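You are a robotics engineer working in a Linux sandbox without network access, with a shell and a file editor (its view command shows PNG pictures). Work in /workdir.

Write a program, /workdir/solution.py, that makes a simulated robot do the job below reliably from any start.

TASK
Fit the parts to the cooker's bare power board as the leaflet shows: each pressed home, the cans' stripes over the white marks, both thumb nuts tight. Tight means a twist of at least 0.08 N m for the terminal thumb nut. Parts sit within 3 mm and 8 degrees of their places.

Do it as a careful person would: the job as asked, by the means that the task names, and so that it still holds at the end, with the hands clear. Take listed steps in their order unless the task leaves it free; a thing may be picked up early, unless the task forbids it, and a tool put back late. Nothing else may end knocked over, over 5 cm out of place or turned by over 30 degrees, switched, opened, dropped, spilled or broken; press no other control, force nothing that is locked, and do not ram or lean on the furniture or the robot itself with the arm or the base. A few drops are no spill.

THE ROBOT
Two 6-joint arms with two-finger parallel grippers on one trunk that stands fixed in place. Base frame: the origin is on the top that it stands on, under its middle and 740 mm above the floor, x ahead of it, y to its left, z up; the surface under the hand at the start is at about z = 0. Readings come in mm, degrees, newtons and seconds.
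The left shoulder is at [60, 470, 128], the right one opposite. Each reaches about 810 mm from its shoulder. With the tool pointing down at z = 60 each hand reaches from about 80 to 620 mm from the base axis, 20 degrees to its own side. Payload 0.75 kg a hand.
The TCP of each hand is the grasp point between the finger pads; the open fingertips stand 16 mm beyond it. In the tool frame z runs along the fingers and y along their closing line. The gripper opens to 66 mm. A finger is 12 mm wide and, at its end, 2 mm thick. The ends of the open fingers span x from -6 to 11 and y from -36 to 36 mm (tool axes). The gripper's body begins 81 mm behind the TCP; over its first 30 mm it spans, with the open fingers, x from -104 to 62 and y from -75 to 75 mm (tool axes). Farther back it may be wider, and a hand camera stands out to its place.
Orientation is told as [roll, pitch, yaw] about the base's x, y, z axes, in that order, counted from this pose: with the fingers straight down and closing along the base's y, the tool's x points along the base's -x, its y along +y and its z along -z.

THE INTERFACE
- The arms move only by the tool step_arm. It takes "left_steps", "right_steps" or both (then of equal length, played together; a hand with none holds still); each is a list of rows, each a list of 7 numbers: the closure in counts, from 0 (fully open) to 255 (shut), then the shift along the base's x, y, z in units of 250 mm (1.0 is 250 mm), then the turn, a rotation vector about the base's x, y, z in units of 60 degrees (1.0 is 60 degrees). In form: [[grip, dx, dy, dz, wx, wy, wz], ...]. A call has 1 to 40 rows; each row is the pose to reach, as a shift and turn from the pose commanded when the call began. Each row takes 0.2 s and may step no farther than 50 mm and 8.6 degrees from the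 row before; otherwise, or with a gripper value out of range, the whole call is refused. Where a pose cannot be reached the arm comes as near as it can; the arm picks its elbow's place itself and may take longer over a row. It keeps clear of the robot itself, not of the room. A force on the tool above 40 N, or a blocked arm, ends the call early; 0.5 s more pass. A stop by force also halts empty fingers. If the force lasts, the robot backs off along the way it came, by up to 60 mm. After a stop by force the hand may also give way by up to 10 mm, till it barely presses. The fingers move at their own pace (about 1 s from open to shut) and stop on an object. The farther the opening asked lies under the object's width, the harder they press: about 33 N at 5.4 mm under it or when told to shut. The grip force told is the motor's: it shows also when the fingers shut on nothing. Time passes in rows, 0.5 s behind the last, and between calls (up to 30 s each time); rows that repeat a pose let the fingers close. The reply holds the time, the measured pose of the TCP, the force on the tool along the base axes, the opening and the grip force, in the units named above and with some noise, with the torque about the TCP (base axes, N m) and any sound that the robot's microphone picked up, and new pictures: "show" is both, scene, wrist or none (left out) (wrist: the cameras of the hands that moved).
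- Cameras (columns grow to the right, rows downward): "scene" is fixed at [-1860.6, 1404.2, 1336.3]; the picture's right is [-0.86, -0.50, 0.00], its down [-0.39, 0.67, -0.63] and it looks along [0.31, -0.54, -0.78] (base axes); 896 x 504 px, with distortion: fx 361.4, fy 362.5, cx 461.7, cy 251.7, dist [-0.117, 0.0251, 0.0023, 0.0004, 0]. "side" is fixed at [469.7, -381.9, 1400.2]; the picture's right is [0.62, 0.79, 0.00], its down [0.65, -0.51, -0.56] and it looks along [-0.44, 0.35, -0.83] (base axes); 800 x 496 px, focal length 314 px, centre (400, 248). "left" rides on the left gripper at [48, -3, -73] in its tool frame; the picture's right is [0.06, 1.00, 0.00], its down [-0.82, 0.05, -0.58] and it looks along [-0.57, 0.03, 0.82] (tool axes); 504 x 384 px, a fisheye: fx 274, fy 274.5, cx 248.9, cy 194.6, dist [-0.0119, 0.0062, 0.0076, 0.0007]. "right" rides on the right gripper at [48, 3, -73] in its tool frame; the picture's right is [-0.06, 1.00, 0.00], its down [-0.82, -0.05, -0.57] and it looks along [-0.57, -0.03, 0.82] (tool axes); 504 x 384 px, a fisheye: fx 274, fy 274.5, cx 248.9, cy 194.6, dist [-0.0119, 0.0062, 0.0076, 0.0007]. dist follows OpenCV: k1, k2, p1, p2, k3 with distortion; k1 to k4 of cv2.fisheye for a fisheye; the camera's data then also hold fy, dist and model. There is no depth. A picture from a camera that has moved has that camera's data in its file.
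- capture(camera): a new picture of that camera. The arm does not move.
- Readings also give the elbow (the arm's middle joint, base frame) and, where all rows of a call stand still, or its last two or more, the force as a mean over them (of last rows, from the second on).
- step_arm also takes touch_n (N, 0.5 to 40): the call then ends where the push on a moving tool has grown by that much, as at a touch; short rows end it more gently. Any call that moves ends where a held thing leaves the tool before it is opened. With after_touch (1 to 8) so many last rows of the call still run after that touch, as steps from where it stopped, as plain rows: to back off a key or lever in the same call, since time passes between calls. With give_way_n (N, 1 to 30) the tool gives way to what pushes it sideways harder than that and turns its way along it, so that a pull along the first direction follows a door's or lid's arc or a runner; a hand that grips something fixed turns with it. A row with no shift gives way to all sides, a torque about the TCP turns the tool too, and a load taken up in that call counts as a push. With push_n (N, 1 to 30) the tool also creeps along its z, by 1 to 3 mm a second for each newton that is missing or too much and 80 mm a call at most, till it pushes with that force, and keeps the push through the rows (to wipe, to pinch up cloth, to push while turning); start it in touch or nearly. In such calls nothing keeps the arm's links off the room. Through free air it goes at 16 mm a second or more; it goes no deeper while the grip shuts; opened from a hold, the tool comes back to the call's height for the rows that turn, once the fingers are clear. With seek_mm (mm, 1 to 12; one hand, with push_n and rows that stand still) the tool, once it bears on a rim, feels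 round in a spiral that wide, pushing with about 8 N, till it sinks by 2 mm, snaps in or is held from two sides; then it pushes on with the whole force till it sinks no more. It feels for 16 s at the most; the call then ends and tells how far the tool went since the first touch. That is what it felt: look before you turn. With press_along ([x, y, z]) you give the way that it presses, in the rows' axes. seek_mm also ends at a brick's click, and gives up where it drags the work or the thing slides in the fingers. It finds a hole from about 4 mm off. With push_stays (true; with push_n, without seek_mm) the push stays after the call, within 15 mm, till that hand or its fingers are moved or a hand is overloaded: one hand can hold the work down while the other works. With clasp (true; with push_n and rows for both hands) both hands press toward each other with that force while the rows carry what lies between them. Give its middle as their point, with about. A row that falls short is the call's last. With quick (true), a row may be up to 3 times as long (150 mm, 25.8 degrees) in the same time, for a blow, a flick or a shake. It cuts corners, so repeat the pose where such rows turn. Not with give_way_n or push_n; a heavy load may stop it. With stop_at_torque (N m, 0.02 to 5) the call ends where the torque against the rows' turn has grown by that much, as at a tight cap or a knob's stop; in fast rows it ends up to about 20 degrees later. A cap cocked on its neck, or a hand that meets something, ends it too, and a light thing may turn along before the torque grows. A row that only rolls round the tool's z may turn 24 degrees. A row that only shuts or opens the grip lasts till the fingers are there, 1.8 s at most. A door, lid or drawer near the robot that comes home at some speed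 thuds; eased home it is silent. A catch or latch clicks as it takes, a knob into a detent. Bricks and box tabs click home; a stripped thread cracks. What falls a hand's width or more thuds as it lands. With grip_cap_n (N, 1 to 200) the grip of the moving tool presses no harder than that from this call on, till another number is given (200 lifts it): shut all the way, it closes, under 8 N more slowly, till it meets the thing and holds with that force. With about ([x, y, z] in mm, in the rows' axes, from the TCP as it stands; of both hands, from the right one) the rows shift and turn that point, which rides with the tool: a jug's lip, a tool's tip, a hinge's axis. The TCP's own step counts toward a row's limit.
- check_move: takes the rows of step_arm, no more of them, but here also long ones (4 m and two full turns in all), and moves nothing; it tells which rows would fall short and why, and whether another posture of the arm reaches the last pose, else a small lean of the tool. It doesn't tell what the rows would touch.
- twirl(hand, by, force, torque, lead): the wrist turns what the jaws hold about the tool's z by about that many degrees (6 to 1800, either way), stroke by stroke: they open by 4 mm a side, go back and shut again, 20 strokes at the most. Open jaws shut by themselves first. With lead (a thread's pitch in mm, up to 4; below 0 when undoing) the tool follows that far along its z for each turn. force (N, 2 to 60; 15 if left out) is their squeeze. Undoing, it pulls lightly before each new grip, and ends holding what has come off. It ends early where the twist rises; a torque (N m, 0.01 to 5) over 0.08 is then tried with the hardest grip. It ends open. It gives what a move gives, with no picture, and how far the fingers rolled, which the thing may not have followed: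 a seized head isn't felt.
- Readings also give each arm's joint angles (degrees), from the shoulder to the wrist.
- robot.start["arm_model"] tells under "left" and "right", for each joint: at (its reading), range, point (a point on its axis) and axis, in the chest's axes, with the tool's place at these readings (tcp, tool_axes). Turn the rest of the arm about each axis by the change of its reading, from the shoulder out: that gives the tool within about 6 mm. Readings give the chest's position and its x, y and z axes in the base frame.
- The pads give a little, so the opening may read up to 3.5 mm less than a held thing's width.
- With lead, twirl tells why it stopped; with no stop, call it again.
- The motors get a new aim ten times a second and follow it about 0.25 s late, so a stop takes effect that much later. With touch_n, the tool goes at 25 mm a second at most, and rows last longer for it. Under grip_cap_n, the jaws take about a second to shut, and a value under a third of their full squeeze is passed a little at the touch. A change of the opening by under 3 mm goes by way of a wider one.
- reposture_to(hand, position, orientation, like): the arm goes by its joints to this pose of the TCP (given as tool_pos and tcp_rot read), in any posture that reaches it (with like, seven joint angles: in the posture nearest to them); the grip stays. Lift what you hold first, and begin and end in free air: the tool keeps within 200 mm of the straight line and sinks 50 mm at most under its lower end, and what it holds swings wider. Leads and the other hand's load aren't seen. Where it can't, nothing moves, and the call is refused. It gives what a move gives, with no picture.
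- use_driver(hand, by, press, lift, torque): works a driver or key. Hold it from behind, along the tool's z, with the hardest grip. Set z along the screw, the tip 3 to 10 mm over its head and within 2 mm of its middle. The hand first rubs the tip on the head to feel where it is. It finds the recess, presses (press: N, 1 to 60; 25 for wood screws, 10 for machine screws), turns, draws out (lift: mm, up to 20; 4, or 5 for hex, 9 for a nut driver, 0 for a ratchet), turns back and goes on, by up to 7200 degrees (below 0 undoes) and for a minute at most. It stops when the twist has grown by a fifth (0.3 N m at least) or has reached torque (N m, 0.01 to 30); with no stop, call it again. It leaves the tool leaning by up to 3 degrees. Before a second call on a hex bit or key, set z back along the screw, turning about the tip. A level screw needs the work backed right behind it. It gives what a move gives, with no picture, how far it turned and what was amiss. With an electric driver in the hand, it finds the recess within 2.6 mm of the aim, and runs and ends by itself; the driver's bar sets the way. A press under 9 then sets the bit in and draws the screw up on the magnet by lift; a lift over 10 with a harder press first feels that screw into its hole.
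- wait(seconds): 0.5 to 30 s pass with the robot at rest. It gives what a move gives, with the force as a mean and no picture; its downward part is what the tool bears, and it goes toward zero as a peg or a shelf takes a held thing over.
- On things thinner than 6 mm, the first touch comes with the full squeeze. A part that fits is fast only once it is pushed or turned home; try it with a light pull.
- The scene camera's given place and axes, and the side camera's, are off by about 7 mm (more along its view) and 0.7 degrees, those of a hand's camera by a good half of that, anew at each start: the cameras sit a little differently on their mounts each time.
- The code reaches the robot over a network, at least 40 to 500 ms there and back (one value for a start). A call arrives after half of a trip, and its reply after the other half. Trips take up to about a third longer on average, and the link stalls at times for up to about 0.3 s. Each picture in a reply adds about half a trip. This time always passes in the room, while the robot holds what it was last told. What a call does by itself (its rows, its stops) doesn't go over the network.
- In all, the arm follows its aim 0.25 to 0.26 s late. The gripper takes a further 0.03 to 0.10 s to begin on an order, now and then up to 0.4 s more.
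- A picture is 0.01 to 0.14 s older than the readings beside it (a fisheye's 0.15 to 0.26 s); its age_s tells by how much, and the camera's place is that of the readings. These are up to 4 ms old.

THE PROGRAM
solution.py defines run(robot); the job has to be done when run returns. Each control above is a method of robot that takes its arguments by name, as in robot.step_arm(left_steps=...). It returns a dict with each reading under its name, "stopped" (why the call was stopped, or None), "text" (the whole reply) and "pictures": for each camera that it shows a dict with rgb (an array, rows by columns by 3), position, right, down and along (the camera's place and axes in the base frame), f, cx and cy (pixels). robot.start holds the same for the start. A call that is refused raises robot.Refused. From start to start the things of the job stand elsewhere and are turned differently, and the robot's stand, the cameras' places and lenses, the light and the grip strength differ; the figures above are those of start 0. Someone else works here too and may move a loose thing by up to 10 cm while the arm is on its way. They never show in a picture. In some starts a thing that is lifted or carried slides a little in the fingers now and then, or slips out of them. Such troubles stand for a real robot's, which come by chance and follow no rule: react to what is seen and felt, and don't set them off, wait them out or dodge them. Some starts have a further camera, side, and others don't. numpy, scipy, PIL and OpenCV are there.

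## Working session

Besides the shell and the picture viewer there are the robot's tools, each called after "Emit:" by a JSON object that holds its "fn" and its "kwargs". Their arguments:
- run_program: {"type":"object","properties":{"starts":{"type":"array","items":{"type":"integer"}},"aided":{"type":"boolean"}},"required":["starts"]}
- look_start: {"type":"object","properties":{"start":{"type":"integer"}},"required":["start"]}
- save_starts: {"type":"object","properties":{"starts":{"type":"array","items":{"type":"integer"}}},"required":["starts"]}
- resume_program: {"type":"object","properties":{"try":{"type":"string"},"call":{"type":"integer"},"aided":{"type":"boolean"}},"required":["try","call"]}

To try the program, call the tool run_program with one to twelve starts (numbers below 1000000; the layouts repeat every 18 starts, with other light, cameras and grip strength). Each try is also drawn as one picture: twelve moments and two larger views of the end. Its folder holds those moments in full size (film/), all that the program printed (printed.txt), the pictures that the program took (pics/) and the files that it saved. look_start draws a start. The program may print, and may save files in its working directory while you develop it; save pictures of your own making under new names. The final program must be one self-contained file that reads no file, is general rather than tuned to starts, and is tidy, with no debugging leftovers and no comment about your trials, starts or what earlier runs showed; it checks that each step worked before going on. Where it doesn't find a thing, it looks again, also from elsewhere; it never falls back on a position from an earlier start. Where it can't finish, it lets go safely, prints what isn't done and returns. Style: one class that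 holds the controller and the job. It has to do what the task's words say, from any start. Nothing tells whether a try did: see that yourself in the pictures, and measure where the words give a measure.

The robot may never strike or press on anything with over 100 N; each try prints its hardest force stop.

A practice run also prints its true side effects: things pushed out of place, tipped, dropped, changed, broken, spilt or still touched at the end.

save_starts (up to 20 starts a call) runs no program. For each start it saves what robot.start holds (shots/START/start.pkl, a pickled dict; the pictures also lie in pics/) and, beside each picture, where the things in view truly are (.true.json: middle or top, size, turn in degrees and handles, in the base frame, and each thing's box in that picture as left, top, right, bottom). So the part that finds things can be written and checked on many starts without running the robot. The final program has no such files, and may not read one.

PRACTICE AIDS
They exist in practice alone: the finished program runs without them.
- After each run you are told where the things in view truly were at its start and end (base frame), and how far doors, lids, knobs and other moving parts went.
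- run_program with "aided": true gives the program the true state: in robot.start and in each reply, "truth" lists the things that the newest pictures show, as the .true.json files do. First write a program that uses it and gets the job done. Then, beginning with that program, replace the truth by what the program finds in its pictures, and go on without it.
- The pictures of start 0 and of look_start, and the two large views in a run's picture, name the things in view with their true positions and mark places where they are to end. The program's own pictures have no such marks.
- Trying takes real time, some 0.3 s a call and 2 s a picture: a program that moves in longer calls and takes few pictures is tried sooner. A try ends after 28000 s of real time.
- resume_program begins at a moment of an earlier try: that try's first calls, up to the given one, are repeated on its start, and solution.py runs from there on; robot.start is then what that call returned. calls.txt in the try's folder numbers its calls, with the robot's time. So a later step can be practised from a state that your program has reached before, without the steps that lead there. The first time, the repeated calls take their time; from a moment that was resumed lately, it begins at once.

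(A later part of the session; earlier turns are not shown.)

```bash
cd /workdir; cat src/70_job.py; cat src/20_kit.py
```

```text
    # ---- the job

    def bring(self, part):
        """Picks a part up, passes it on as often as needed and puts it in."""
        if not part.holder:
            grasps = grasps_of(part.kind)
            chain = self.plan(part, [(arm, cheapest(grasps, self.pick_costs(arm, part, grasps), 400)) for arm in self.arms])
            self.note('chain', part, chain=chain)
            if not chain:
                raise RuntimeError(f'no grasp reaches the {part.kind.name}')
            self.pick(chain.arms[0], part, chain.grasps[0])
        for _ in range(16):
            chain = self.plan(part, [(part.holder, self.hold_of(part))])
            self.note('chain', part, chain=chain)
            if chain and len(chain.arms) > 1:
                self.hand_over(part, chain.grasps[1])
            elif part.slid or not part.sure:
                self.show(part)
            elif not chain:
                break
            elif self.insert(part):
                return
        self.set_down(part.holder)

    def in_place(self, part):
        """Whether a part stands the right way round in its place, pressed home or not."""
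        kind, offs = part.kind, inverse(self.places(part)) @ part.pose
        turned = tilt_of(-offs[0]) if kind.round and kind.either_way else norm(spin_vector(offs[:, :3, :3])).min()
        self.note('misfit', part, beside=norm(offs[0, :2, 3]), above=offs[0, Z, 3], turned=turned)
        return norm(offs[0, :2, 3]) < 3 and -3 < offs[0, Z, 3] < kind.entry - 0.5 and turned < 45

    def sits_right(self, part):
        """Looks whether a part that has snapped in, or is screwed tight, sits the right way round at its place."""
        kind, places, views = part.kind, self.places(part), []
        place = part.pose = places[gap(kind, places, part.pose)[1].argmin()]
        patches = self.look_at(part, views, azimuths=(-90, 90))
        if not patches:
            raise RuntimeError(f'there is no view of the {kind.name}')
        T = refine(patches, kind, place, doubt_of(1.5, 2))
        (score, share), (moved, turned) = likeness(patches, kind, T), gap(kind, T, place)
        backwards = not kind.either_way and likeness(patches, kind, T @ pose(turn(Z, 180)))[0] > score
        self.note('sits', part, T, views, part.pose, score=score, share=share, flipped=likeness(patches, kind, T @ pose(turn(Z, 180)))[0])
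        if share > STILL_THERE and moved < 3 and turned < 8 and not backwards:
            return True
        seen = self.inspect(part)
        if seen and not self.in_place(part):
            return False
        part.pose = place
        return seen or 'pop' not in self.sounds

    def advance(self, part):
        """Takes the next step with a part."""
        if part.fast:
            part.fast = part.fitted = self.sits_right(part)
            return
        if not part.holder:
            self.find(part)
        if part.holder or part.pressed or not self.in_place(part):
            self.bring(part)
        elif part.kind.name == 'nut':
            self.tighten(part)
        else:
            self.press_home(part)

    def secure(self, part):
        """Presses on a fitted part and on those around it, until all that has popped out meanwhile has snapped in again."""
        latched = [other for other in self.parts if other.fitted and other.kind.name != 'nut']
        bare = [a for i, a in enumerate(latched) if all(norm((a.place - b.place)[:2, 3]) > 5 for b in latched[i + 1:])]
        for other in sorted(bare, key=lambda other: norm((other.place - part.place)[:2, 3]))[:4] * 2:
            if self.sounds.count('snap') - self.sounds.count('pop') >= (part.kind.name != 'nut'):
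                break
            self.press_home(other)

    def fit(self, part):
        """Fits one part, trying again after setbacks.  Tells whether it sits right."""
        self.sounds = ''
        for _ in range(12):
            try:
                if part.fitted:
                    self.secure(part)
                    break
                self.advance(part)
            except (RuntimeError, self.robot.Refused) as setback:
                print(f'Setback: {setback}.')
                self.note('TROUBLE', why=str(setback))
                self.back_off()
        return part.fitted

    def back_off(self):
        """Draws the hands back from whatever they are close to."""
        for arm in self.arms:
            shape, blocks, tool = self.shape(arm), self.obstacles(arm), self.tool(arm)
            tools = np.array([tool, tool @ shift(z=-35), shift(z=35) @ tool])
            best = np.minimum(clearance(tools, shape, blocks), 12).argmax()
            if best:
                self.slide(arm, tools[best], pace=10)

    def prepare(self):
        for arm in self.arms:
            self.resync(arm)
        for arm in self.arms:
            self.calibrate(arm)
        self.ink = learn_ink(self.sightings)
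        self.take_stock([view for arm in self.arms[::-1] for view in self.survey_views(arm)])

    def finish(self, arm):
        """Lays down what the arm still holds and takes it out of the way."""
        if arm.held:
            self.set_down(arm)
        self.park(arm)

    def run(self):
        try:
            self.prepare()
            for part in self.parts:
                if not self.fit(part):
                    break
            for arm in self.arms:
                self.finish(arm)
        except (RuntimeError, self.robot.Refused) as failure:
            print(f'Stopped: {failure}.')
        missing = [part.kind.name for part in self.parts if not part.fitted]
        print(f'Not fitted: {", ".join(missing)}.' if missing else 'All parts are fitted.')


def run(robot):
    BoardFitter(robot).run()
# ------------------------------------------------------------------- the kit

PLANK_Z, FOAM_Z, BOARD_Z = 12.0, 21.0, 42.0
PIN = 7.0
POSTS, POST_Z, STUD_Z = [(87, 8), (87, -44)], 56.0, 64.0
FUSE_CLIPS = [(-84.5, -52), (-59.5, -52)]
STANDS, FUSE_RESTS = [(20, -119), (70, -119)], [(-62.5, -120), (-37.5, -120)]

# Each paint's colour in full light, its darkest and brightest shade, and the most white that it mirrors.
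PAINTS = {
    'black': ((60, 56, 51), 0.2, 1.4, 170), 'navy': ((58, 62, 118), 0.25, 1.2, 130),
    'blue': ((85, 145, 230), 0.2, 1.1, 170), 'brown': ((125, 72, 48), 0.3, 1.1, 130),
    'yellow': ((232, 190, 36), 0.3, 1.15, 130), 'brass': ((225, 165, 45), 0.2, 1.2, 110),
    'copper': ((150, 70, 28), 0.1, 1.2, 60), 'green': ((85, 170, 88), 0.25, 1.1, 70),
    'white': ((230, 222, 212), 0.35, 1.2, 0), 'metal': ((215, 203, 186), 0.12, 1.5, 60),
    'mat': ((102, 140, 112), 0.2, 1.35, 130), 'wood': ((220, 176, 124), 0.2, 1.25, 110),
    'foam': ((225, 170, 166), 0.25, 1.2, 90), 'board': ((224, 186, 100), 0.3, 1.2, 220),
    'slate': ((78, 86, 94), 0.3, 1.3, 90), 'fins': ((215, 203, 186), 0.12, 1.5, 60)}
PAINT = {name: index for index, name in enumerate(PAINTS)}


def box(size, z=0.0, y=0.0):
    return np.array(list(product((-0.5, 0.5), (-0.5, 0.5), (0, 1)))) * size + (0, y, z)


def drum(profile, axis=Z, z=0.0, angles=np.arange(0, 360, 12)):
    """Corners of a turned shape; its profile lists diameters and their places along the axis."""
    rings = [(turn(Z, angles) @ (diameter / 2, 0, along)) for diameter, along in profile]
    return np.roll(np.vstack(rings), axis - Z, axis=1) + (0, 0, z)


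def solid(paint, corners):
    hull = ConvexHull(corners)
    return Record(paint=PAINT[paint], hull=hull, planes=np.unique(hull.equations.round(5), axis=0))


def cast(solids, origins, ways):
    """For each ray: how far it goes to the first solid, and that solid's normal and paint there."""
    reach, normals, paints = np.full(len(origins), np.inf), np.zeros(origins.shape), np.zeros(len(origins), int)
    for s in solids:
        slope = ways @ s.planes[:, :3].T + 1e-9
        t = -(origins @ s.planes[:, :3].T + s.planes[:, 3]) / slope
        entering, leaving = np.where(slope < 0, t, -np.inf), np.where(slope > 0, t, np.inf).min(1)
        hit = (np.maximum(entering.max(1), 0) < leaving) & (entering.max(1) < reach)
        reach[hit], normals[hit], paints[hit] = entering[hit].max(1), s.planes[entering[hit].argmax(1), :3], s.paint
    return reach, normals, paints


def skin_of(solids, low, high, count):
    """Points all over some solids, with paints and with normals as long as the areas they stand for."""
    cells = np.maximum(np.round((high - low) * count / np.cbrt(np.prod(high - low))), 3).astype(int)
    step, pieces = (high - low) / cells, []
    for axis, sign in product((X, Y, Z), (-1, 1)):
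        lines = [low[i] + step[i] * (np.arange(cells[i]) + 0.5) if i != axis else [-99.0 * sign] for i in range(3)]
        origins, way = np.array(list(product(*lines))), EYE[axis] * sign
        reach, normals, paints = cast(solids, origins, way[None])
        hit = np.isfinite(reach)
        areas = abs(normals[hit, axis:axis + 1]) * np.prod(step) / step[axis]
        pieces.append((origins[hit] + reach[hit, None] * way, normals[hit] * areas, paints[hit]))
    points, normals, paints = map(np.concatenate, zip(*pieces))
    return Record(points=np.float32(points), normals=np.float32(normals), paints=paints)


def outline_of(solids, wires, spacing):
    """Short strokes along the edges of some solids and along thin wires."""
    edges = [(a, b, np.zeros((2, 3))) for a, b in np.reshape(wires, (-1, 2, 3))]
    for hull in (s.hull for s in solids if s.paint != PAINT['fins']):
        for face, corner in product(range(len(hull.simplices)), range(3)):
            normals = hull.equations[[face, hull.neighbors[face, corner]], :3]
            if face < hull.neighbors[face, corner] and normals[0] @ normals[1] < 0.999:
                edges.append((*hull.points[np.delete(hull.simplices[face], corner)], normals))
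    strokes = []
    for a, b, normals in edges:
        count = int(np.ceil(norm(b - a) / (spacing if norm(b - a) > PIN else 1.5)))
        strokes += [(a + (b - a) * (i + 0.5) / count, (b - a) / count, normals) for i in range(count)]
    points, ways, normals = map(np.array, zip(*strokes))
    return Record(points=points, ways=ways, normals=normals, wire=~normals.any((1, 2)),
                  sharp=(normals[:, 0] * normals[:, 1]).sum(1) < 0.6)


def kind_of(name, places, solids, grips, pins=(), either_way=True, ribs=(), seat=BOARD_Z, rests=(), entry=PIN, faint=False):
    """A kind of part.  Its first solid has its most telling paint; rests are the spots on the plank that are made for it."""
    paints, solids = [paint for paint, _ in solids], [solid(*each) for each in solids]
    corners = np.vstack([s.hull.points for s in solids])
    low, high = corners.min(0), corners.max(0)
    wires = [((x, y, -0.8), (x, y, 0.8 - PIN)) for x, y in pins] + list(ribs)
    skins = [skin_of(solids, low, high, count) for count in (6, 16)]
    tips = [(x, y, z) for x, y in pins for z in (-PIN, -PIN / 2, -1.2)]
    points = np.vstack([skins[0].points[::3], *tips, *(s.hull.points[::1 + len(s.hull.points) // 30] for s in solids)])
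    return Record(name=name, places=places, seat=seat, rests=rests, solids=solids, paints=paints, pins=list(pins),
                  grips=grips, round=grips[0].axis is None, either_way=either_way, size=high - low,
                  faint=faint, entry=entry,
                  middle=(low + high) / 2, radius=norm(high - low) / 2, low=low - (0, 0, PIN * bool(pins)), high=high,
                  outline=outline_of(solids, wires, norm(high - low) / 16), skins=skins, points=points)


def grip(axis, width, x=(0,), y=(0,), z=(0,)):
    """Where the pads may meet on a part, closing along an axis of it or, with None, along any diameter."""
    return Record(axis=axis, width=width, pads=np.array(list(product(x, y, z)), float))


def row(*xs, y=0.0):
    return [(x, y) for x in xs]


def brick(paint, length, width, height):
    x, z = (5 - length / 2, 0, length / 2 - 5), (4.5, height / 2, height - 4.5)
    y = (4 - width / 2, 0, width / 2 - 4) if width > 10 else (0,)
    return ([(paint, box((length, width, height)))],
            [grip(X, length, y=y, z=z), grip(Y, width, x=x, z=z), grip(Z, height, y=y, z=(height / 2,))])


def can(paint, diameter, height):
    stripe = [drum([(diameter + 0.1, 0.05), (diameter + 0.1, height + 0.05)], angles=np.arange(144, 217, 12)),
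              drum([(0.7 * diameter, height + 0.05)], angles=(144, 216))]
    return ([(paint, drum([(diameter, 0), (diameter, height)])), ('white', np.vstack(stripe)),
             ('metal', drum([(0.7 * diameter, height - 2), (0.7 * diameter, height + 0.1)]))],
            [grip(None, diameter, z=(3.5, height / 2, height - 3.5))])


def clip_leg(side):
    flare = [box((12.5, 0.7, 0), 4, 5.65 * side), box((12.5, 0.7, 0), 0, 7 * side)]
    return [('metal', box((12.5, 0.7, 9.8), 4, 5.65 * side)), ('metal', np.vstack(flare)[::2])]


RING = [(20 + 11 * np.cos(a), 5.6 * np.sin(a)) for a in np.linspace(-1.5, 1.5, 7)]
KINDS = {kind.name: kind for kind in (
    kind_of('rectifier', [(48, 29.2)], *brick('black', 30, 5, 22), row(-12, -4, 4, 12), rests=[(175, 25, 32)]),
    kind_of('transistor', [(8, 29.2)], *brick('black', 16, 5, 22), row(-5.4, 0, 5.4), rests=[(235, -85, 32)]),
    kind_of('heat sink', [(30, 47)],
            [('fins', box((75.9, 19, 23.8), y=4.9)), ('metal', box((76, 30, 3))), ('metal', box((76, 3, 24), y=-13.5)),
             ('metal', box((76, 1.2, 24), y=14.4))],
            [grip(Y, 30, x=(-24, -5.5, 10, 24), z=(5, 12, 20.5)), grip(Z, 24, x=(-28, -18, -4, 10, 20, 31), y=(-9, 0, 9), z=(12,))],
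            row(-30, 22, y=5), either_way=False, ribs=[((-37, y, 23.9), (37, y, 23.9)) for y in (-4, 0.6, 5.2, 9.8)]),
    kind_of('clip', [(48, 30.85), (8, 30.85)], [('metal', box((12.5, 12, 0.7), 13.8)), *clip_leg(1), *clip_leg(-1)],
            [grip(Y, 12, z=(6, 13)), grip(X, 12.5, y=(-4, 4), z=(4,))],
            seat=53, entry=13, rests=[(x, y, 26.2) for x, y in STANDS], faint=True),
    kind_of('nut', POSTS, [('brass', drum([(16, 3), (16, 11)])), ('brass', drum([(10, 0), (10, 4)])),
                           ('copper', drum([(5.4, 4), (5.4, 11.05)]))], [grip(None, 16, z=(7,))], seat=POST_Z, entry=STUD_Z - POST_Z),
    kind_of('varistor', [(-28, -52)],
            [('blue', drum([(14.5, -2.6), (15.6, -1.5), (15.6, 1.5), (14.5, 2.6)], Y, 9.5)), ('blue', box((10, 4, 4)))],
            [grip(Y, 5, x=(-3.5, 0, 3.5), z=(6, 12)), grip(X, 16, z=(9.5,))], row(-3.75, 3.75), rests=[(-240, -30, 29.7)]),
    kind_of('fuse', [(-72, -52)],
            [('white', drum([(6.2, -10), (6.2, 10)], X, 3.2))] + [('metal', drum([(6.4, x), (6.4, x + 6)], X, 3.2)) for x in (-16, 10)],
            [grip(Y, 6.2, z=(2.2,))], seat=45.8, entry=10, rests=[(*np.mean(FUSE_RESTS, 0), 24.8)], faint=True),
    kind_of('transformer', [(6, -14)],
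            [('green', box((10, 14, 10.3), 4.2)), ('black', box((18.4, 16, 2.5))), ('black', box((19, 7, 15), 2))],
            [grip(X, 19, z=(4, 8.5, 13)), grip(Y, 14, z=(10.5,))], row(-6, 6, y=-5) + row(-6, 6, y=5)),
    kind_of('buzzer', [(43, -12)], [('black', drum([(14, 0), (14, 10)]))], [grip(None, 14, z=(2.5, 5, 7.5))], row(-3.8, 3.8)),
    kind_of('blue can', [(8, -50), (41, -50)], *can('navy', 12.5, 20), row(-2.5, 2.5), either_way=False),
    kind_of('brown can', [(-32, -20)], *can('brown', 16, 25), row(-3.75, 3.75), either_way=False),
    kind_of('yellow box', [(-78, -18)], *brick('yellow', 31, 13, 22), row(-13.5, 13.5)),
    kind_of('blue box', [(-45, 14)], *brick('blue', 36, 14, 25), row(-15, 15)),
    kind_of('black box', [(-45, 50)], *brick('black', 36, 17, 27), row(-15, 15)),
    kind_of('choke', [(-87, 32)], [('copper', drum(RING, X, 18.6, np.arange(0, 360, 15))), ('black', box((14, 26, 3)))],
            [grip(Y, 31, x=(-1.5, 1.5), z=(18.6,)), grip(X, 11.5, z=(28.5,)), grip(X, 11.5, y=(-10, 10), z=(18.6,)),
             grip(Z, 34.2, x=(-1.5, 1.5), z=(17.1,))], [(0, -9), (0, 9)]),
)}
SEARCH_ORDER = ['fuse', 'clip', 'varistor', 'rectifier', 'transistor', 'blue box', 'yellow box', 'choke', 'heat sink',
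                'brown can', 'black box', 'transformer', 'blue can', 'nut', 'buzzer']
```

```bash
cd /workdir; cat src/50_control.py
```

```text
# ------------------------------------------------------------------- the job

ERROR_SPREAD = np.r_[[2.0] * 6, [4.0] * 3, [0.3] * 3, 0.03, 0.03, 0.15, 0.15]
DROOP = np.array([0, 0.195, 0.1, 0.5, 0.5, 0])
COMPLIANCE = np.array([0.2, 0.19, 0.12, 0.8, 0.8, 0.8])
FRICTION = np.array([0.1, 1.0, 0.35, 0.15, 0.12, 0.18])
# Turns of the first three joints that take the hand up, or away from the trunk.
LIFTS = [-np.r_[lift, 0, 0, 0] for lift in ((0, 0, 0), (0, 4, 0), (0, 10, 0), (0, 2, 14), (8, 8, 0), (0, 20, 0), (0, 12, 22), (0, 32, 0))]
TWIST = 0.12
# How pins that miss their holes are tried next: shifted along the line of sight, shifted across it, or turned.
TRIALS = [(0, 0, 0), (0, 0, 0), (0, 0, 0), (0, 0, 14), (0, 0, -14), (2, 0, 0), (-2, 0, 0), (0, 2, 0), (0, -2, 0),
          (0, 0, 0), (0, 0, 28), (0, 0, -28), (3.5, 0, 0), (-3.5, 0, 0)]
SHOULDER, ROLL = np.eye(6)[[1, 5]]


def true_joints(arm, q, errors):
    """Where the joints are when they read q: offsets, and sag under the arm's weight."""
    return q + errors[:6] + weight_torques(arm, q) * np.r_[0, errors[12:], 0]


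def raised(arm, q, height):
    """The posture q with the fingers so much higher, by a turn of the shoulder alone."""
    return q + SHOULDER * height / jacobian(arm, q, apply(forward(arm, q), [PAD])[0])[Z, 1]


def camera_mount(arm, errors):
    return pose(spin(errors[9:12]) @ arm.mount[:3, :3], arm.mount[:3, 3] + errors[6:9])


class BoardFitter:
    """Controls the two arms and fits the parts with them."""

    def __init__(self, robot):
        self.robot = robot
        self.reply = robot.start
        self.arms = [self.new_arm('left', 1), self.new_arm('right', -1)]
        self.board = self.ink = self.plank = self.leaflet = None
        self.parts = [Record(kind=kind, place=shift(*place, kind.seat), bounds=(kind.low, kind.high), pose=None, holder=None,
                             share=None, sure=False, slid=False, stuck=False, pressed=False, fast=False, fitted=False,
                             failures=[], misses=0)
                      for kind in KINDS.values() for place in kind.places]
        self.sightings = []
        self.sounds, self.stopped = '', None

    def new_arm(self, name, side):
        picture = self.reply['pictures'][name]
        chest = np.round(self.reply['chest position'])
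        arm = Record(name=name, side=side, sense=np.array([-side, 1, 1, -side, 1, -side]),
                     shoulder=chest + (60, side * 470, 0), errors=np.zeros(16), aim=None, grip=0, held=None, palette=None,
                     lens=Record(focal=np.array([picture['f'], picture['fy']]), dist=picture['dist'],
                                 centre=np.array([picture['cx'], picture['cy']])))
        axes = np.array([picture['right'], picture['down'], picture['along']]).T
        arm.mount = pose(spin(spin_vector(self.read_pose(arm)[:3, :3].T @ axes)), (48, -3 * side, -73))
        return arm

    def other(self, arm):
        return self.arms[arm is self.arms[0]]

    # ---- readings

    def read(self, arm, name):
        return np.array(self.reply[f'{arm.name}_{name}'], float)

    def read_joints(self, arm):
        return np.delete(self.read(arm, 'joint angles'), 2)

    def read_pose(self, arm):
        R = Rotation.from_euler('xyz', self.read(arm, 'tcp_rot'), degrees=True).as_matrix()
        return pose(R @ DOWN, self.read(arm, 'tool_pos'))

    def fine_joints(self, arm):
        """The joints' readings, with their rounding undone by the reading of the tool's pose."""
        q, read = self.read_joints(arm), self.read_pose(arm)
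        T = forward(arm, q)
        J = jacobian(arm, q, T[:3, 3])
        miss = np.r_[read[:3, 3] - T[:3, 3], spin_vector(read[:3, :3] @ T[:3, :3].T)]
        weight = np.array([0.15, 0.15, 0.15, 1, 1, 1])
        return q + np.linalg.solve(J.T * weight @ J + np.eye(6), J.T * weight @ miss)

    def joints(self, arm):
        return true_joints(arm, self.fine_joints(arm), arm.errors)

    def tool(self, arm):
        return forward(arm, self.joints(arm))

    # ---- motion

    def call(self, control, **arguments):
        self.reply = getattr(self.robot, control)(**arguments)
        self.sounds += str(self.reply.get('heard') or '')
        return self.reply

    def to_reading(self, arm, q):
        return 2 * q - true_joints(arm, q, arm.errors)

    def resync(self, arm, aim=None):
        """Commands a posture outright, after which the commanded pose is known again."""
        arm.aim = self.fine_joints(arm) if aim is None else aim
        T = forward(arm, arm.aim)
        angles = Rotation.from_matrix(T[:3, :3] @ DOWN).as_euler('xyz', degrees=True)
        return self.call('reposture_to', hand=arm.name, position=T[:3, 3].tolist(), orientation=angles.tolist(),
                         like=np.insert(arm.aim, 2, 0).tolist())

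    def play(self, arm, aims, pace=45, swing=8, show='none', **options):
        """Commands postures in turn, at pace mm and swing degrees a row.  Tells whether the arm went all the way."""
        path = [arm.aim]
        for aim in aims:
            trial = forward(arm, np.linspace(path[-1], aim, 9))
            stride = norm(np.diff(trial[:, :3, 3], axis=0)).max() / pace
            sweep = norm(spin_vector(trial[1:, :3, :3] @ trial[:-1, :3, :3].swapaxes(1, 2))).max() / swing
            path += list(np.linspace(path[-1], aim, int(8 * max(stride, sweep)) + 2)[1:])
        path = np.array(path[1:])
        while len(path):
            start, poses = forward(arm, arm.aim), forward(arm, path[:40])
            swings = spin_vector(poses[:, :3, :3] @ start[:3, :3].T)
            count = 1 + np.cumprod(norm(np.diff(swings, axis=0)) < max(swing, 8) + 0.5).sum()
            rows = np.c_[np.full(len(poses), arm.grip), (poses[:, :3, 3] - start[:3, 3]) / 250, swings / 60]
            arm.aim, path = path[count - 1], path[count:]
            self.call('step_arm', **{f'{arm.name}_steps': rows[:count].tolist()}, show='none' if len(path) else show, **options)
            self.stopped = self.reply['stopped']
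            if self.stopped or 'out of reach' in self.reply['text']:
                for each in self.arms:
                    self.relax(each)
                return False
            self.check_hold(arm)
        return True

    def relax(self, arm):
        """Lets the arm rest where it is."""
        self.resync(arm, self.rest_aim(arm, self.joints(arm)))
        self.check_hold(arm)

    def rest_aim(self, arm, q):
        """The command under which the arm rests at the true posture q, with no friction at work."""
        return self.to_reading(arm, q) - DROOP * weight_torques(arm, q)

    def move(self, arm, path, rest=True, **options):
        """Follows true postures, leading each joint by its friction."""
        path = np.vstack([self.joints(arm), path])
        aims = list(self.rest_aim(arm, path[1:]) + FRICTION * np.clip(np.diff(path, axis=0) / 0.15, -1, 1))
        return self.play(arm, aims + [aims[-1], aims[-1], self.rest_aim(arm, path[-1])] * rest, **options)

    def settle(self, arm, q, tolerance=0.6):
        """Works the joints through their friction until the fingertips rest where q has them."""
        J = jacobian(arm, q, apply(forward(arm, q), [(0, 0, 22)])[0]) * np.array([1, 1, 0.65, 0.5, 0.5, 0.5])[:, None]
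        rest, learnt = self.rest_aim(arm, q), np.zeros((2, 6))
        for attempt in range(8):
            miss = q - self.joints(arm)
            if norm(J @ miss) < tolerance + 0.12 * attempt:
                return True
            effect = norm(J.T) * abs(miss)
            way, active = (miss > 0).astype(int), effect > 0.45 * effect.max()
            push = rest + active * (np.sign(miss) * FRICTION + learnt[way, range(6)])
            if not self.play(arm, [push, push, push, rest]):
                break
            learnt[way, range(6)] += 0.6 * active * (q - self.joints(arm))
            learnt = np.clip(learnt, -0.5, 0.5)
        return False

    def set_opening(self, arm, opening, **options):
        arm.grip = int(np.clip(round(255 * (1 - opening / 66)), 0, 255))
        self.play(arm, [arm.aim], **options)
        return float(self.read(arm, 'opening'))

    def scenery(self, *ignored):
        """The bench and all that is known to stand on it."""
        base = np.eye(4)
        blocks = [block(base, (-300, -750, -99), (750, 750, 0), 'mat')]
        blocks += [block(base, (-300, y, 0), (750, y + 150, 750)) for y in (-765, 615)]
        blocks += [block(base, (-50, -50, 0), (50, 50, 45)), block(base, (-11, -11, 0), (11, 11, 900))]
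        blocks += [block(base, a.shoulder + (-200, -106, -130), a.shoulder + (106, 106, -106)) for a in self.arms]
        blocks += [block(base, a.shoulder + (-70, -70, -130), a.shoulder + (70, 70, 40)) for a in self.arms]
        if self.board is None:
            return blocks + [block(base, (0, -420, 0), (520, 420, 90)), block(base, (480, -750, 0), (750, 750, 750))]
        if self.leaflet is None:
            return blocks + [block(self.board, (-420, -220, 0), (420, 220, 65)), *back_blocks(self.board, self.board @ shift(y=185), 310)]
        blocks += back_blocks(self.plank, self.leaflet, 212) + plank_blocks(self.plank) + board_blocks(self.board)
        return blocks + [block(part.pose, *part.bounds, *part.kind.paints) for part in self.parts
                         if part.pose is not None and not part.holder and not any(part is other for other in ignored)]

    def obstacles(self, arm, *ignored):
        """What the arm's hand has to keep clear of."""
        other = self.other(arm)
        blocks = self.scenery(*ignored) + hand_blocks(self.tool(other), self.read(other, 'opening'))
        blocks.append(block(links(other, self.joints(other))[2], (0, -25, -25), (FOREARM, 25, 25)))
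        if other.held and not any(other.held is part for part in ignored):
            blocks.append(block(self.whereabouts(other.held), *other.held.bounds))
        return blocks

    def shape(self, arm, opening=None):
        part = arm.held
        load = apply(part.in_hand, box_points(part.kind.low, part.kind.high, 10)) if part else ()
        return hand_shape(self.read(arm, 'opening') if opening is None else opening, load)

    def route(self, arm, q):
        """Postures that lead to q over whatever is in the way; None if there is no such way."""
        start, shape, blocks = self.joints(arm), self.shape(arm), self.obstacles(arm)
        ends = forward(arm, np.array([start, q]))
        room_at_ends, best = clearance(ends, shape, blocks), (-12, None)
        for lifts in sorted(product(LIFTS, LIFTS), key=lambda lifts: np.abs(lifts).sum()):
            corners = [start, start + lifts[0], q + lifts[1], q]
            path = np.vstack([np.linspace(a, b, 1 + int(abs((b - a) / (2, 2, 2, 4, 4, 8)).max()))
                              for a, b in zip(corners, corners[1:])])
            if within_limits(path, -8).all():
                tools = forward(arm, path)
                gone = norm(tools[:, None, :3, 3] - ends[:, :3, 3])
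                wanted, room = np.minimum(20, (room_at_ends - 2 + gone / 5).min(1)), clearance(tools, shape, blocks)
                if (room - wanted).min() > best[0] and (room > np.minimum(wanted, 6)).all():
                    best = (room - wanted).min(), [b for a, b in zip(corners, corners[1:]) if (a != b).any()]
                if best[0] > 0:
                    break
        return best[1]

    def travel(self, arm, q, **options):
        """Goes to a posture through free air.  Tells whether it got there."""
        path = self.route(arm, q)
        return path is not None and self.move(arm, np.repeat(path, 2, 0)[:-1], pace=55, swing=13, quick=True, **options)

    def go(self, arm, tool, **options):
        q = backward(arm, tool)
        if not (within_limits(q, -6) and self.travel(arm, q, **options)):
            raise RuntimeError(f'the {arm.name} hand did not get to {tool[:3, 3].round()}')

    def park(self, arm):
        q = backward(arm, pose(turn(Z, -10 * arm.side) @ DOWN, arm.shoulder + (275, -50 * arm.side, 80)))
        if abs(q - self.joints(arm))[:5].max() > 5:
            self.travel(arm, np.r_[q[:5], self.joints(arm)[5] / 2])

    def slide(self, arm, tool, **options):
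        """Moves the tool in a straight line."""
        return self.move(arm, self.line(arm, self.joints(arm), tool), **options)

    def creep(self, arm, tool, tolerance=0.6, **options):
        """Moves the tool slowly and exactly to a pose close by.  Tells how far off it stays."""
        path = self.line(arm, self.joints(arm), tool)
        if self.move(arm, path, pace=7, **options):
            self.settle(arm, path[-1], tolerance)
        return norm(apply(self.tool(arm), [PAD]) - apply(tool, [PAD]))[0]

    def line(self, arm, q, tool):
        """Postures along a straight line from the posture q to a tool pose, as far as the arm reaches."""
        start = forward(arm, q)
        way, swing = tool[:3, 3] - start[:3, 3], spin_vector(tool[:3, :3] @ start[:3, :3].T)
        shares = np.linspace(0, 1, 2 + int(norm(way) / 15))[:, None]
        path = backward(arm, pose(spin(swing * shares) @ start[:3, :3], start[:3, 3] + way * shares))
        count = np.cumprod(within_limits(path[1:], -6) & (abs(np.diff(path, axis=0)).max(1) < 30)).sum()
        return path[1:1 + count] if count else q[None]

    # ---- seeing

    def viewpoints(self, arm, R, target, distance, ahead=15, aside=0):
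        """Tool poses, turned as R, from which the camera has a target so many degrees off the fingers' line."""
        ray = (turn(Y, -ahead) @ turn(X, aside))[:, Z]
        return pose(R, target - R @ (ray * distance + arm.mount[:3, 3]))

    def look_from(self, arm, tools, room=12):
        """Takes a picture from the first of some tool poses that the arm can take."""
        q = backward(arm, tools)
        good = within_limits(q) & (clearance(tools, self.shape(arm), self.obstacles(arm)) > room)
        if good.any() and self.travel(arm, q[good.argmax()], show='wrist'):
            return self.view(arm)
        return None

    def calibrate(self, arm):
        """Looks at the board from many sides, to learn where it and the arm truly are."""
        self.park(self.other(arm))
        for x, y in ((260, 0), (200, 60), (320, -60), (320, 60), (200, -60), (260, 140), (260, -140), (380, 0)):
            spot = np.array([x, y, BOARD_Z]) if self.board is None else apply(self.board, [(-y, x - 260, BOARD_Z)])[0]
            view = self.look_from(arm, self.viewpoints(arm, turn(X, -arm.side * np.arange(10, 50, 10)) @ DOWN, spot, 220))
            if view and self.sight_board(view):
                break
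        else:
            raise RuntimeError('the board was not found')
        for roll, pitch, lean in ((30, -10, 15), (0, 0, -10), (-70, -10, 20), (-125, -20, -5), (-40, -35, -20),
                                  (40, -35, 25), (130, -15, -10), (80, 12, -25), (20, 5, 25), (-50, 5, -25), (-110, 0, 0)):
            spot = apply(self.board, [(-15 * arm.side, -5, BOARD_Z)])[0]
            R = (turn(Z, bearing(spot - arm.shoulder)) @ turn(Y, pitch - np.arange(0, 30, 5))
                 @ turn(X, lean * arm.side) @ turn(Z, roll * arm.side) @ DOWN)
            view = self.look_from(arm, np.vstack([self.viewpoints(arm, R, spot, d) for d in (150, 170, 190, 220)]), 25)
            if view:
                self.sight_board(view)
        if sum(s.arm is arm for s in self.sightings) < 7:
            raise RuntimeError(f'the {arm.name} camera does not make out the board')

    def view(self, arm):
        """The picture that the arm's camera shows now."""
        if arm.name not in self.reply['pictures']:
            self.play(arm, [arm.aim], show='wrist')
        view = Record(arm=arm, rgb=self.reply['pictures'][arm.name]['rgb'], lens=arm.lens, q=self.fine_joints(arm),
                      mount=camera_mount(arm, arm.errors))
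        view.pose = self.tool(arm) @ view.mount
        view.free = free_pixels(view, self.read(arm, 'opening') + 2.5 * bool(arm.held))
        return view

    def sight_board(self, view):
        """Finds the board's marks in a picture and improves the calibration by them."""
        if self.board is None:
            ahead = on_level(view, view.lens.centre * (1, 0.55), BOARD_Z) * (1, 1, 0)
            guesses = board_guesses(view, pose(turn(Z, -90), ahead), 110, 30)
        elif sum(s.arm is view.arm for s in self.sightings) < 4:
            guesses = board_guesses(view, self.board, 70, 14)
        else:
            guesses = [self.board]
        marks, pixels, board = max((find_landmarks(view, T, (5, 3, 1.5)) for T in guesses), key=lambda m: len(m[0]))
        if len(marks) < (10 if len(guesses) > 1 else 7):
            return False
        if self.board is None:
            self.board = board
        self.sightings.append(Record(arm=view.arm, view=view, marks=marks, pixels=pixels, board=board))
        self.adjust()
        return True

    def adjust(self):
        """Fits the board's pose and both arms' errors to all sightings of the marks."""
        groups = []
        for arm in self.arms:
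            own = [s for s in self.sightings if s.arm is arm]
            groups.append(own and Record(
                q=np.array([s.view.q for s in own]), index=np.repeat(range(len(own)), [len(s.marks) for s in own]),
                marks=np.vstack([s.marks for s in own]), pixels=np.vstack([s.pixels for s in own])))

        def misfit(x):
            board, errors = pose(turn(Z, x[3]), x[:3]), x[4:].reshape(2, -1)
            terms = [x[:4] / (1e3, 1e3, 0.5, 1e3), (errors / ERROR_SPREAD).ravel()]
            for arm, group, error in zip(self.arms, groups, errors):
                if group:
                    cameras = forward(arm, true_joints(arm, group.q, error)) @ camera_mount(arm, error)
                    points = apply((inverse(cameras) @ board)[group.index], group.marks[:, None])[:, 0]
                    terms.append((to_pixels(arm.lens, points) - group.pixels).ravel() / 0.5)
            return np.concatenate(terms)

        x = np.r_[self.board[:3, 3], bearing(self.board[:, X]), self.arms[0].errors, self.arms[1].errors]
        x = least_squares(misfit, x, 4)
        self.board = pose(turn(Z, x[3]), x[:3])
        self.arms[0].errors, self.arms[1].errors = x[4:].reshape(2, -1)

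    def anchor(self, view, point):
        """How the board lies off its known pose in a picture, near a point.  A true move is taken into that pose."""
        focus = np.r_[point[:2], self.board[Z, 3] + BOARD_Z]
        hidden = board_blocks(self.board)[2:] + [block(self.whereabouts(part), *part.bounds) for part in self.parts
                                                 if part.holder or self.on_board(part.pose)]
        board, match, area = align_board(view, self.board, self.ink, hidden, focus)
        for reach, swing in ((30, 8), (110, 30)):
            if match < 0.6 and area > 3000:
                guess = board_guesses(view, self.board, reach, swing, (1,), self.ink, hidden)[0]
                board, match, seen = align_board(view, guess, self.ink, hidden, focus)
                match *= seen > 1500
        moved = board @ inverse(self.board) if match >= 0.6 else np.eye(4)
        way, yaw = apply(moved, [focus])[0] - focus, bearing(moved[:, X])
        moved = pose(turn(Z, yaw), focus + way) @ shift(*-focus)
        self.note('anchor', match=match, area=int(area), way=way, yaw=yaw)
        if norm(way[:2]) < 3 and abs(yaw) < 1:
            return moved
        for part in self.parts:
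            if self.on_board(part.pose):
                part.pose = shift(z=-way[Z]) @ moved @ part.pose
        self.board = shift(z=-way[Z]) @ moved @ self.board
        return shift(z=way[Z])

    def on_board(self, T):
        return T is not None and (abs((inverse(self.board) @ T)[:2, 3]) < PRINT_HALF).all()

    def whereabouts(self, part):
        return self.tool(part.holder) @ part.in_hand if part.holder else part.pose

    def survey_views(self, arm, variant=0):
        """Pictures of the arm's half of the bench."""
        self.park(self.other(arm))
        views = []
        for x, y in ((90, 290), (90, 110), (260, 90), (420, 90), (270, 260), (430, 280), (440, 450), (280, 450)):
            spot = (x, y * arm.side, 10) + turn(Z, 140 * variant)[:, X] * 35 * bool(variant)
            R = turn(Z, bearing(spot - arm.shoulder)) @ turn(Y, np.arange(15, -50, -8)) @ DOWN
            views.append(self.look_from(arm, self.viewpoints(arm, R, spot, 240)))
        return [view for view in views if view]

    def close_views(self, arm, target, radius, ignore=None, azimuths=(-60, 180, 60), slant=30):
        """Pictures of a spot from several sides."""
        self.park(self.other(arm))
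        heading, blocks = bearing(target - arm.shoulder), self.obstacles(arm)
        if any(part.pose is None for part in self.parts):
            blocks.append(block(np.eye(4), (0, -600, 0), (600, 600, 38)))
        pitch, lean, roll = np.array(list(product((40, 25, 10, -5, -20, -35, -50), (-25, 0, 25), (-60, 0, 60)))).T
        R = turn(Z, heading) @ turn(Y, pitch) @ turn(X, lean) @ turn(Z, roll) @ DOWN
        framings = [(16, 0)] + [(10, -28), (10, 28), (28, 0)] * bool(radius < 30)
        tools = np.vstack([self.viewpoints(arm, R, target, distance + 1.3 * radius, *framing)
                           for framing in framings for distance in (100, 130, 180)])
        q = backward(arm, tools)
        good = within_limits(q, 3)
        good[good] = clearance(tools[good], self.shape(arm), blocks) > 12
        q, sight = q[good], apply(tools[good], [arm.mount[:3, 3]])[:, 0] - target
        ray = target + unit(sight)[:, None] * np.arange(radius + 4, 100, 5)[:, None]
        hidden = np.maximum(10 - distances(ray, self.obstacles(arm, ignore)).min(1), 0)
        views = []
        for azimuth in azimuths if good.any() else ():
            wanted = (turn(Z, heading + azimuth) @ turn(Y, slant))[:, Z]
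            cost = (60 * norm(unit(sight) - wanted) + norm(sight) / 6 + 2 * hidden
                    + abs(q - self.joints(arm)).max(1) / 12)
            if self.travel(arm, q[cost.argmin()], show='wrist'):
                views.append(self.view(arm))
        for view in views if self.on_board(shift(*target)) else ():
            view.pose = inverse(self.anchor(view, target)) @ view.pose
        return views
```

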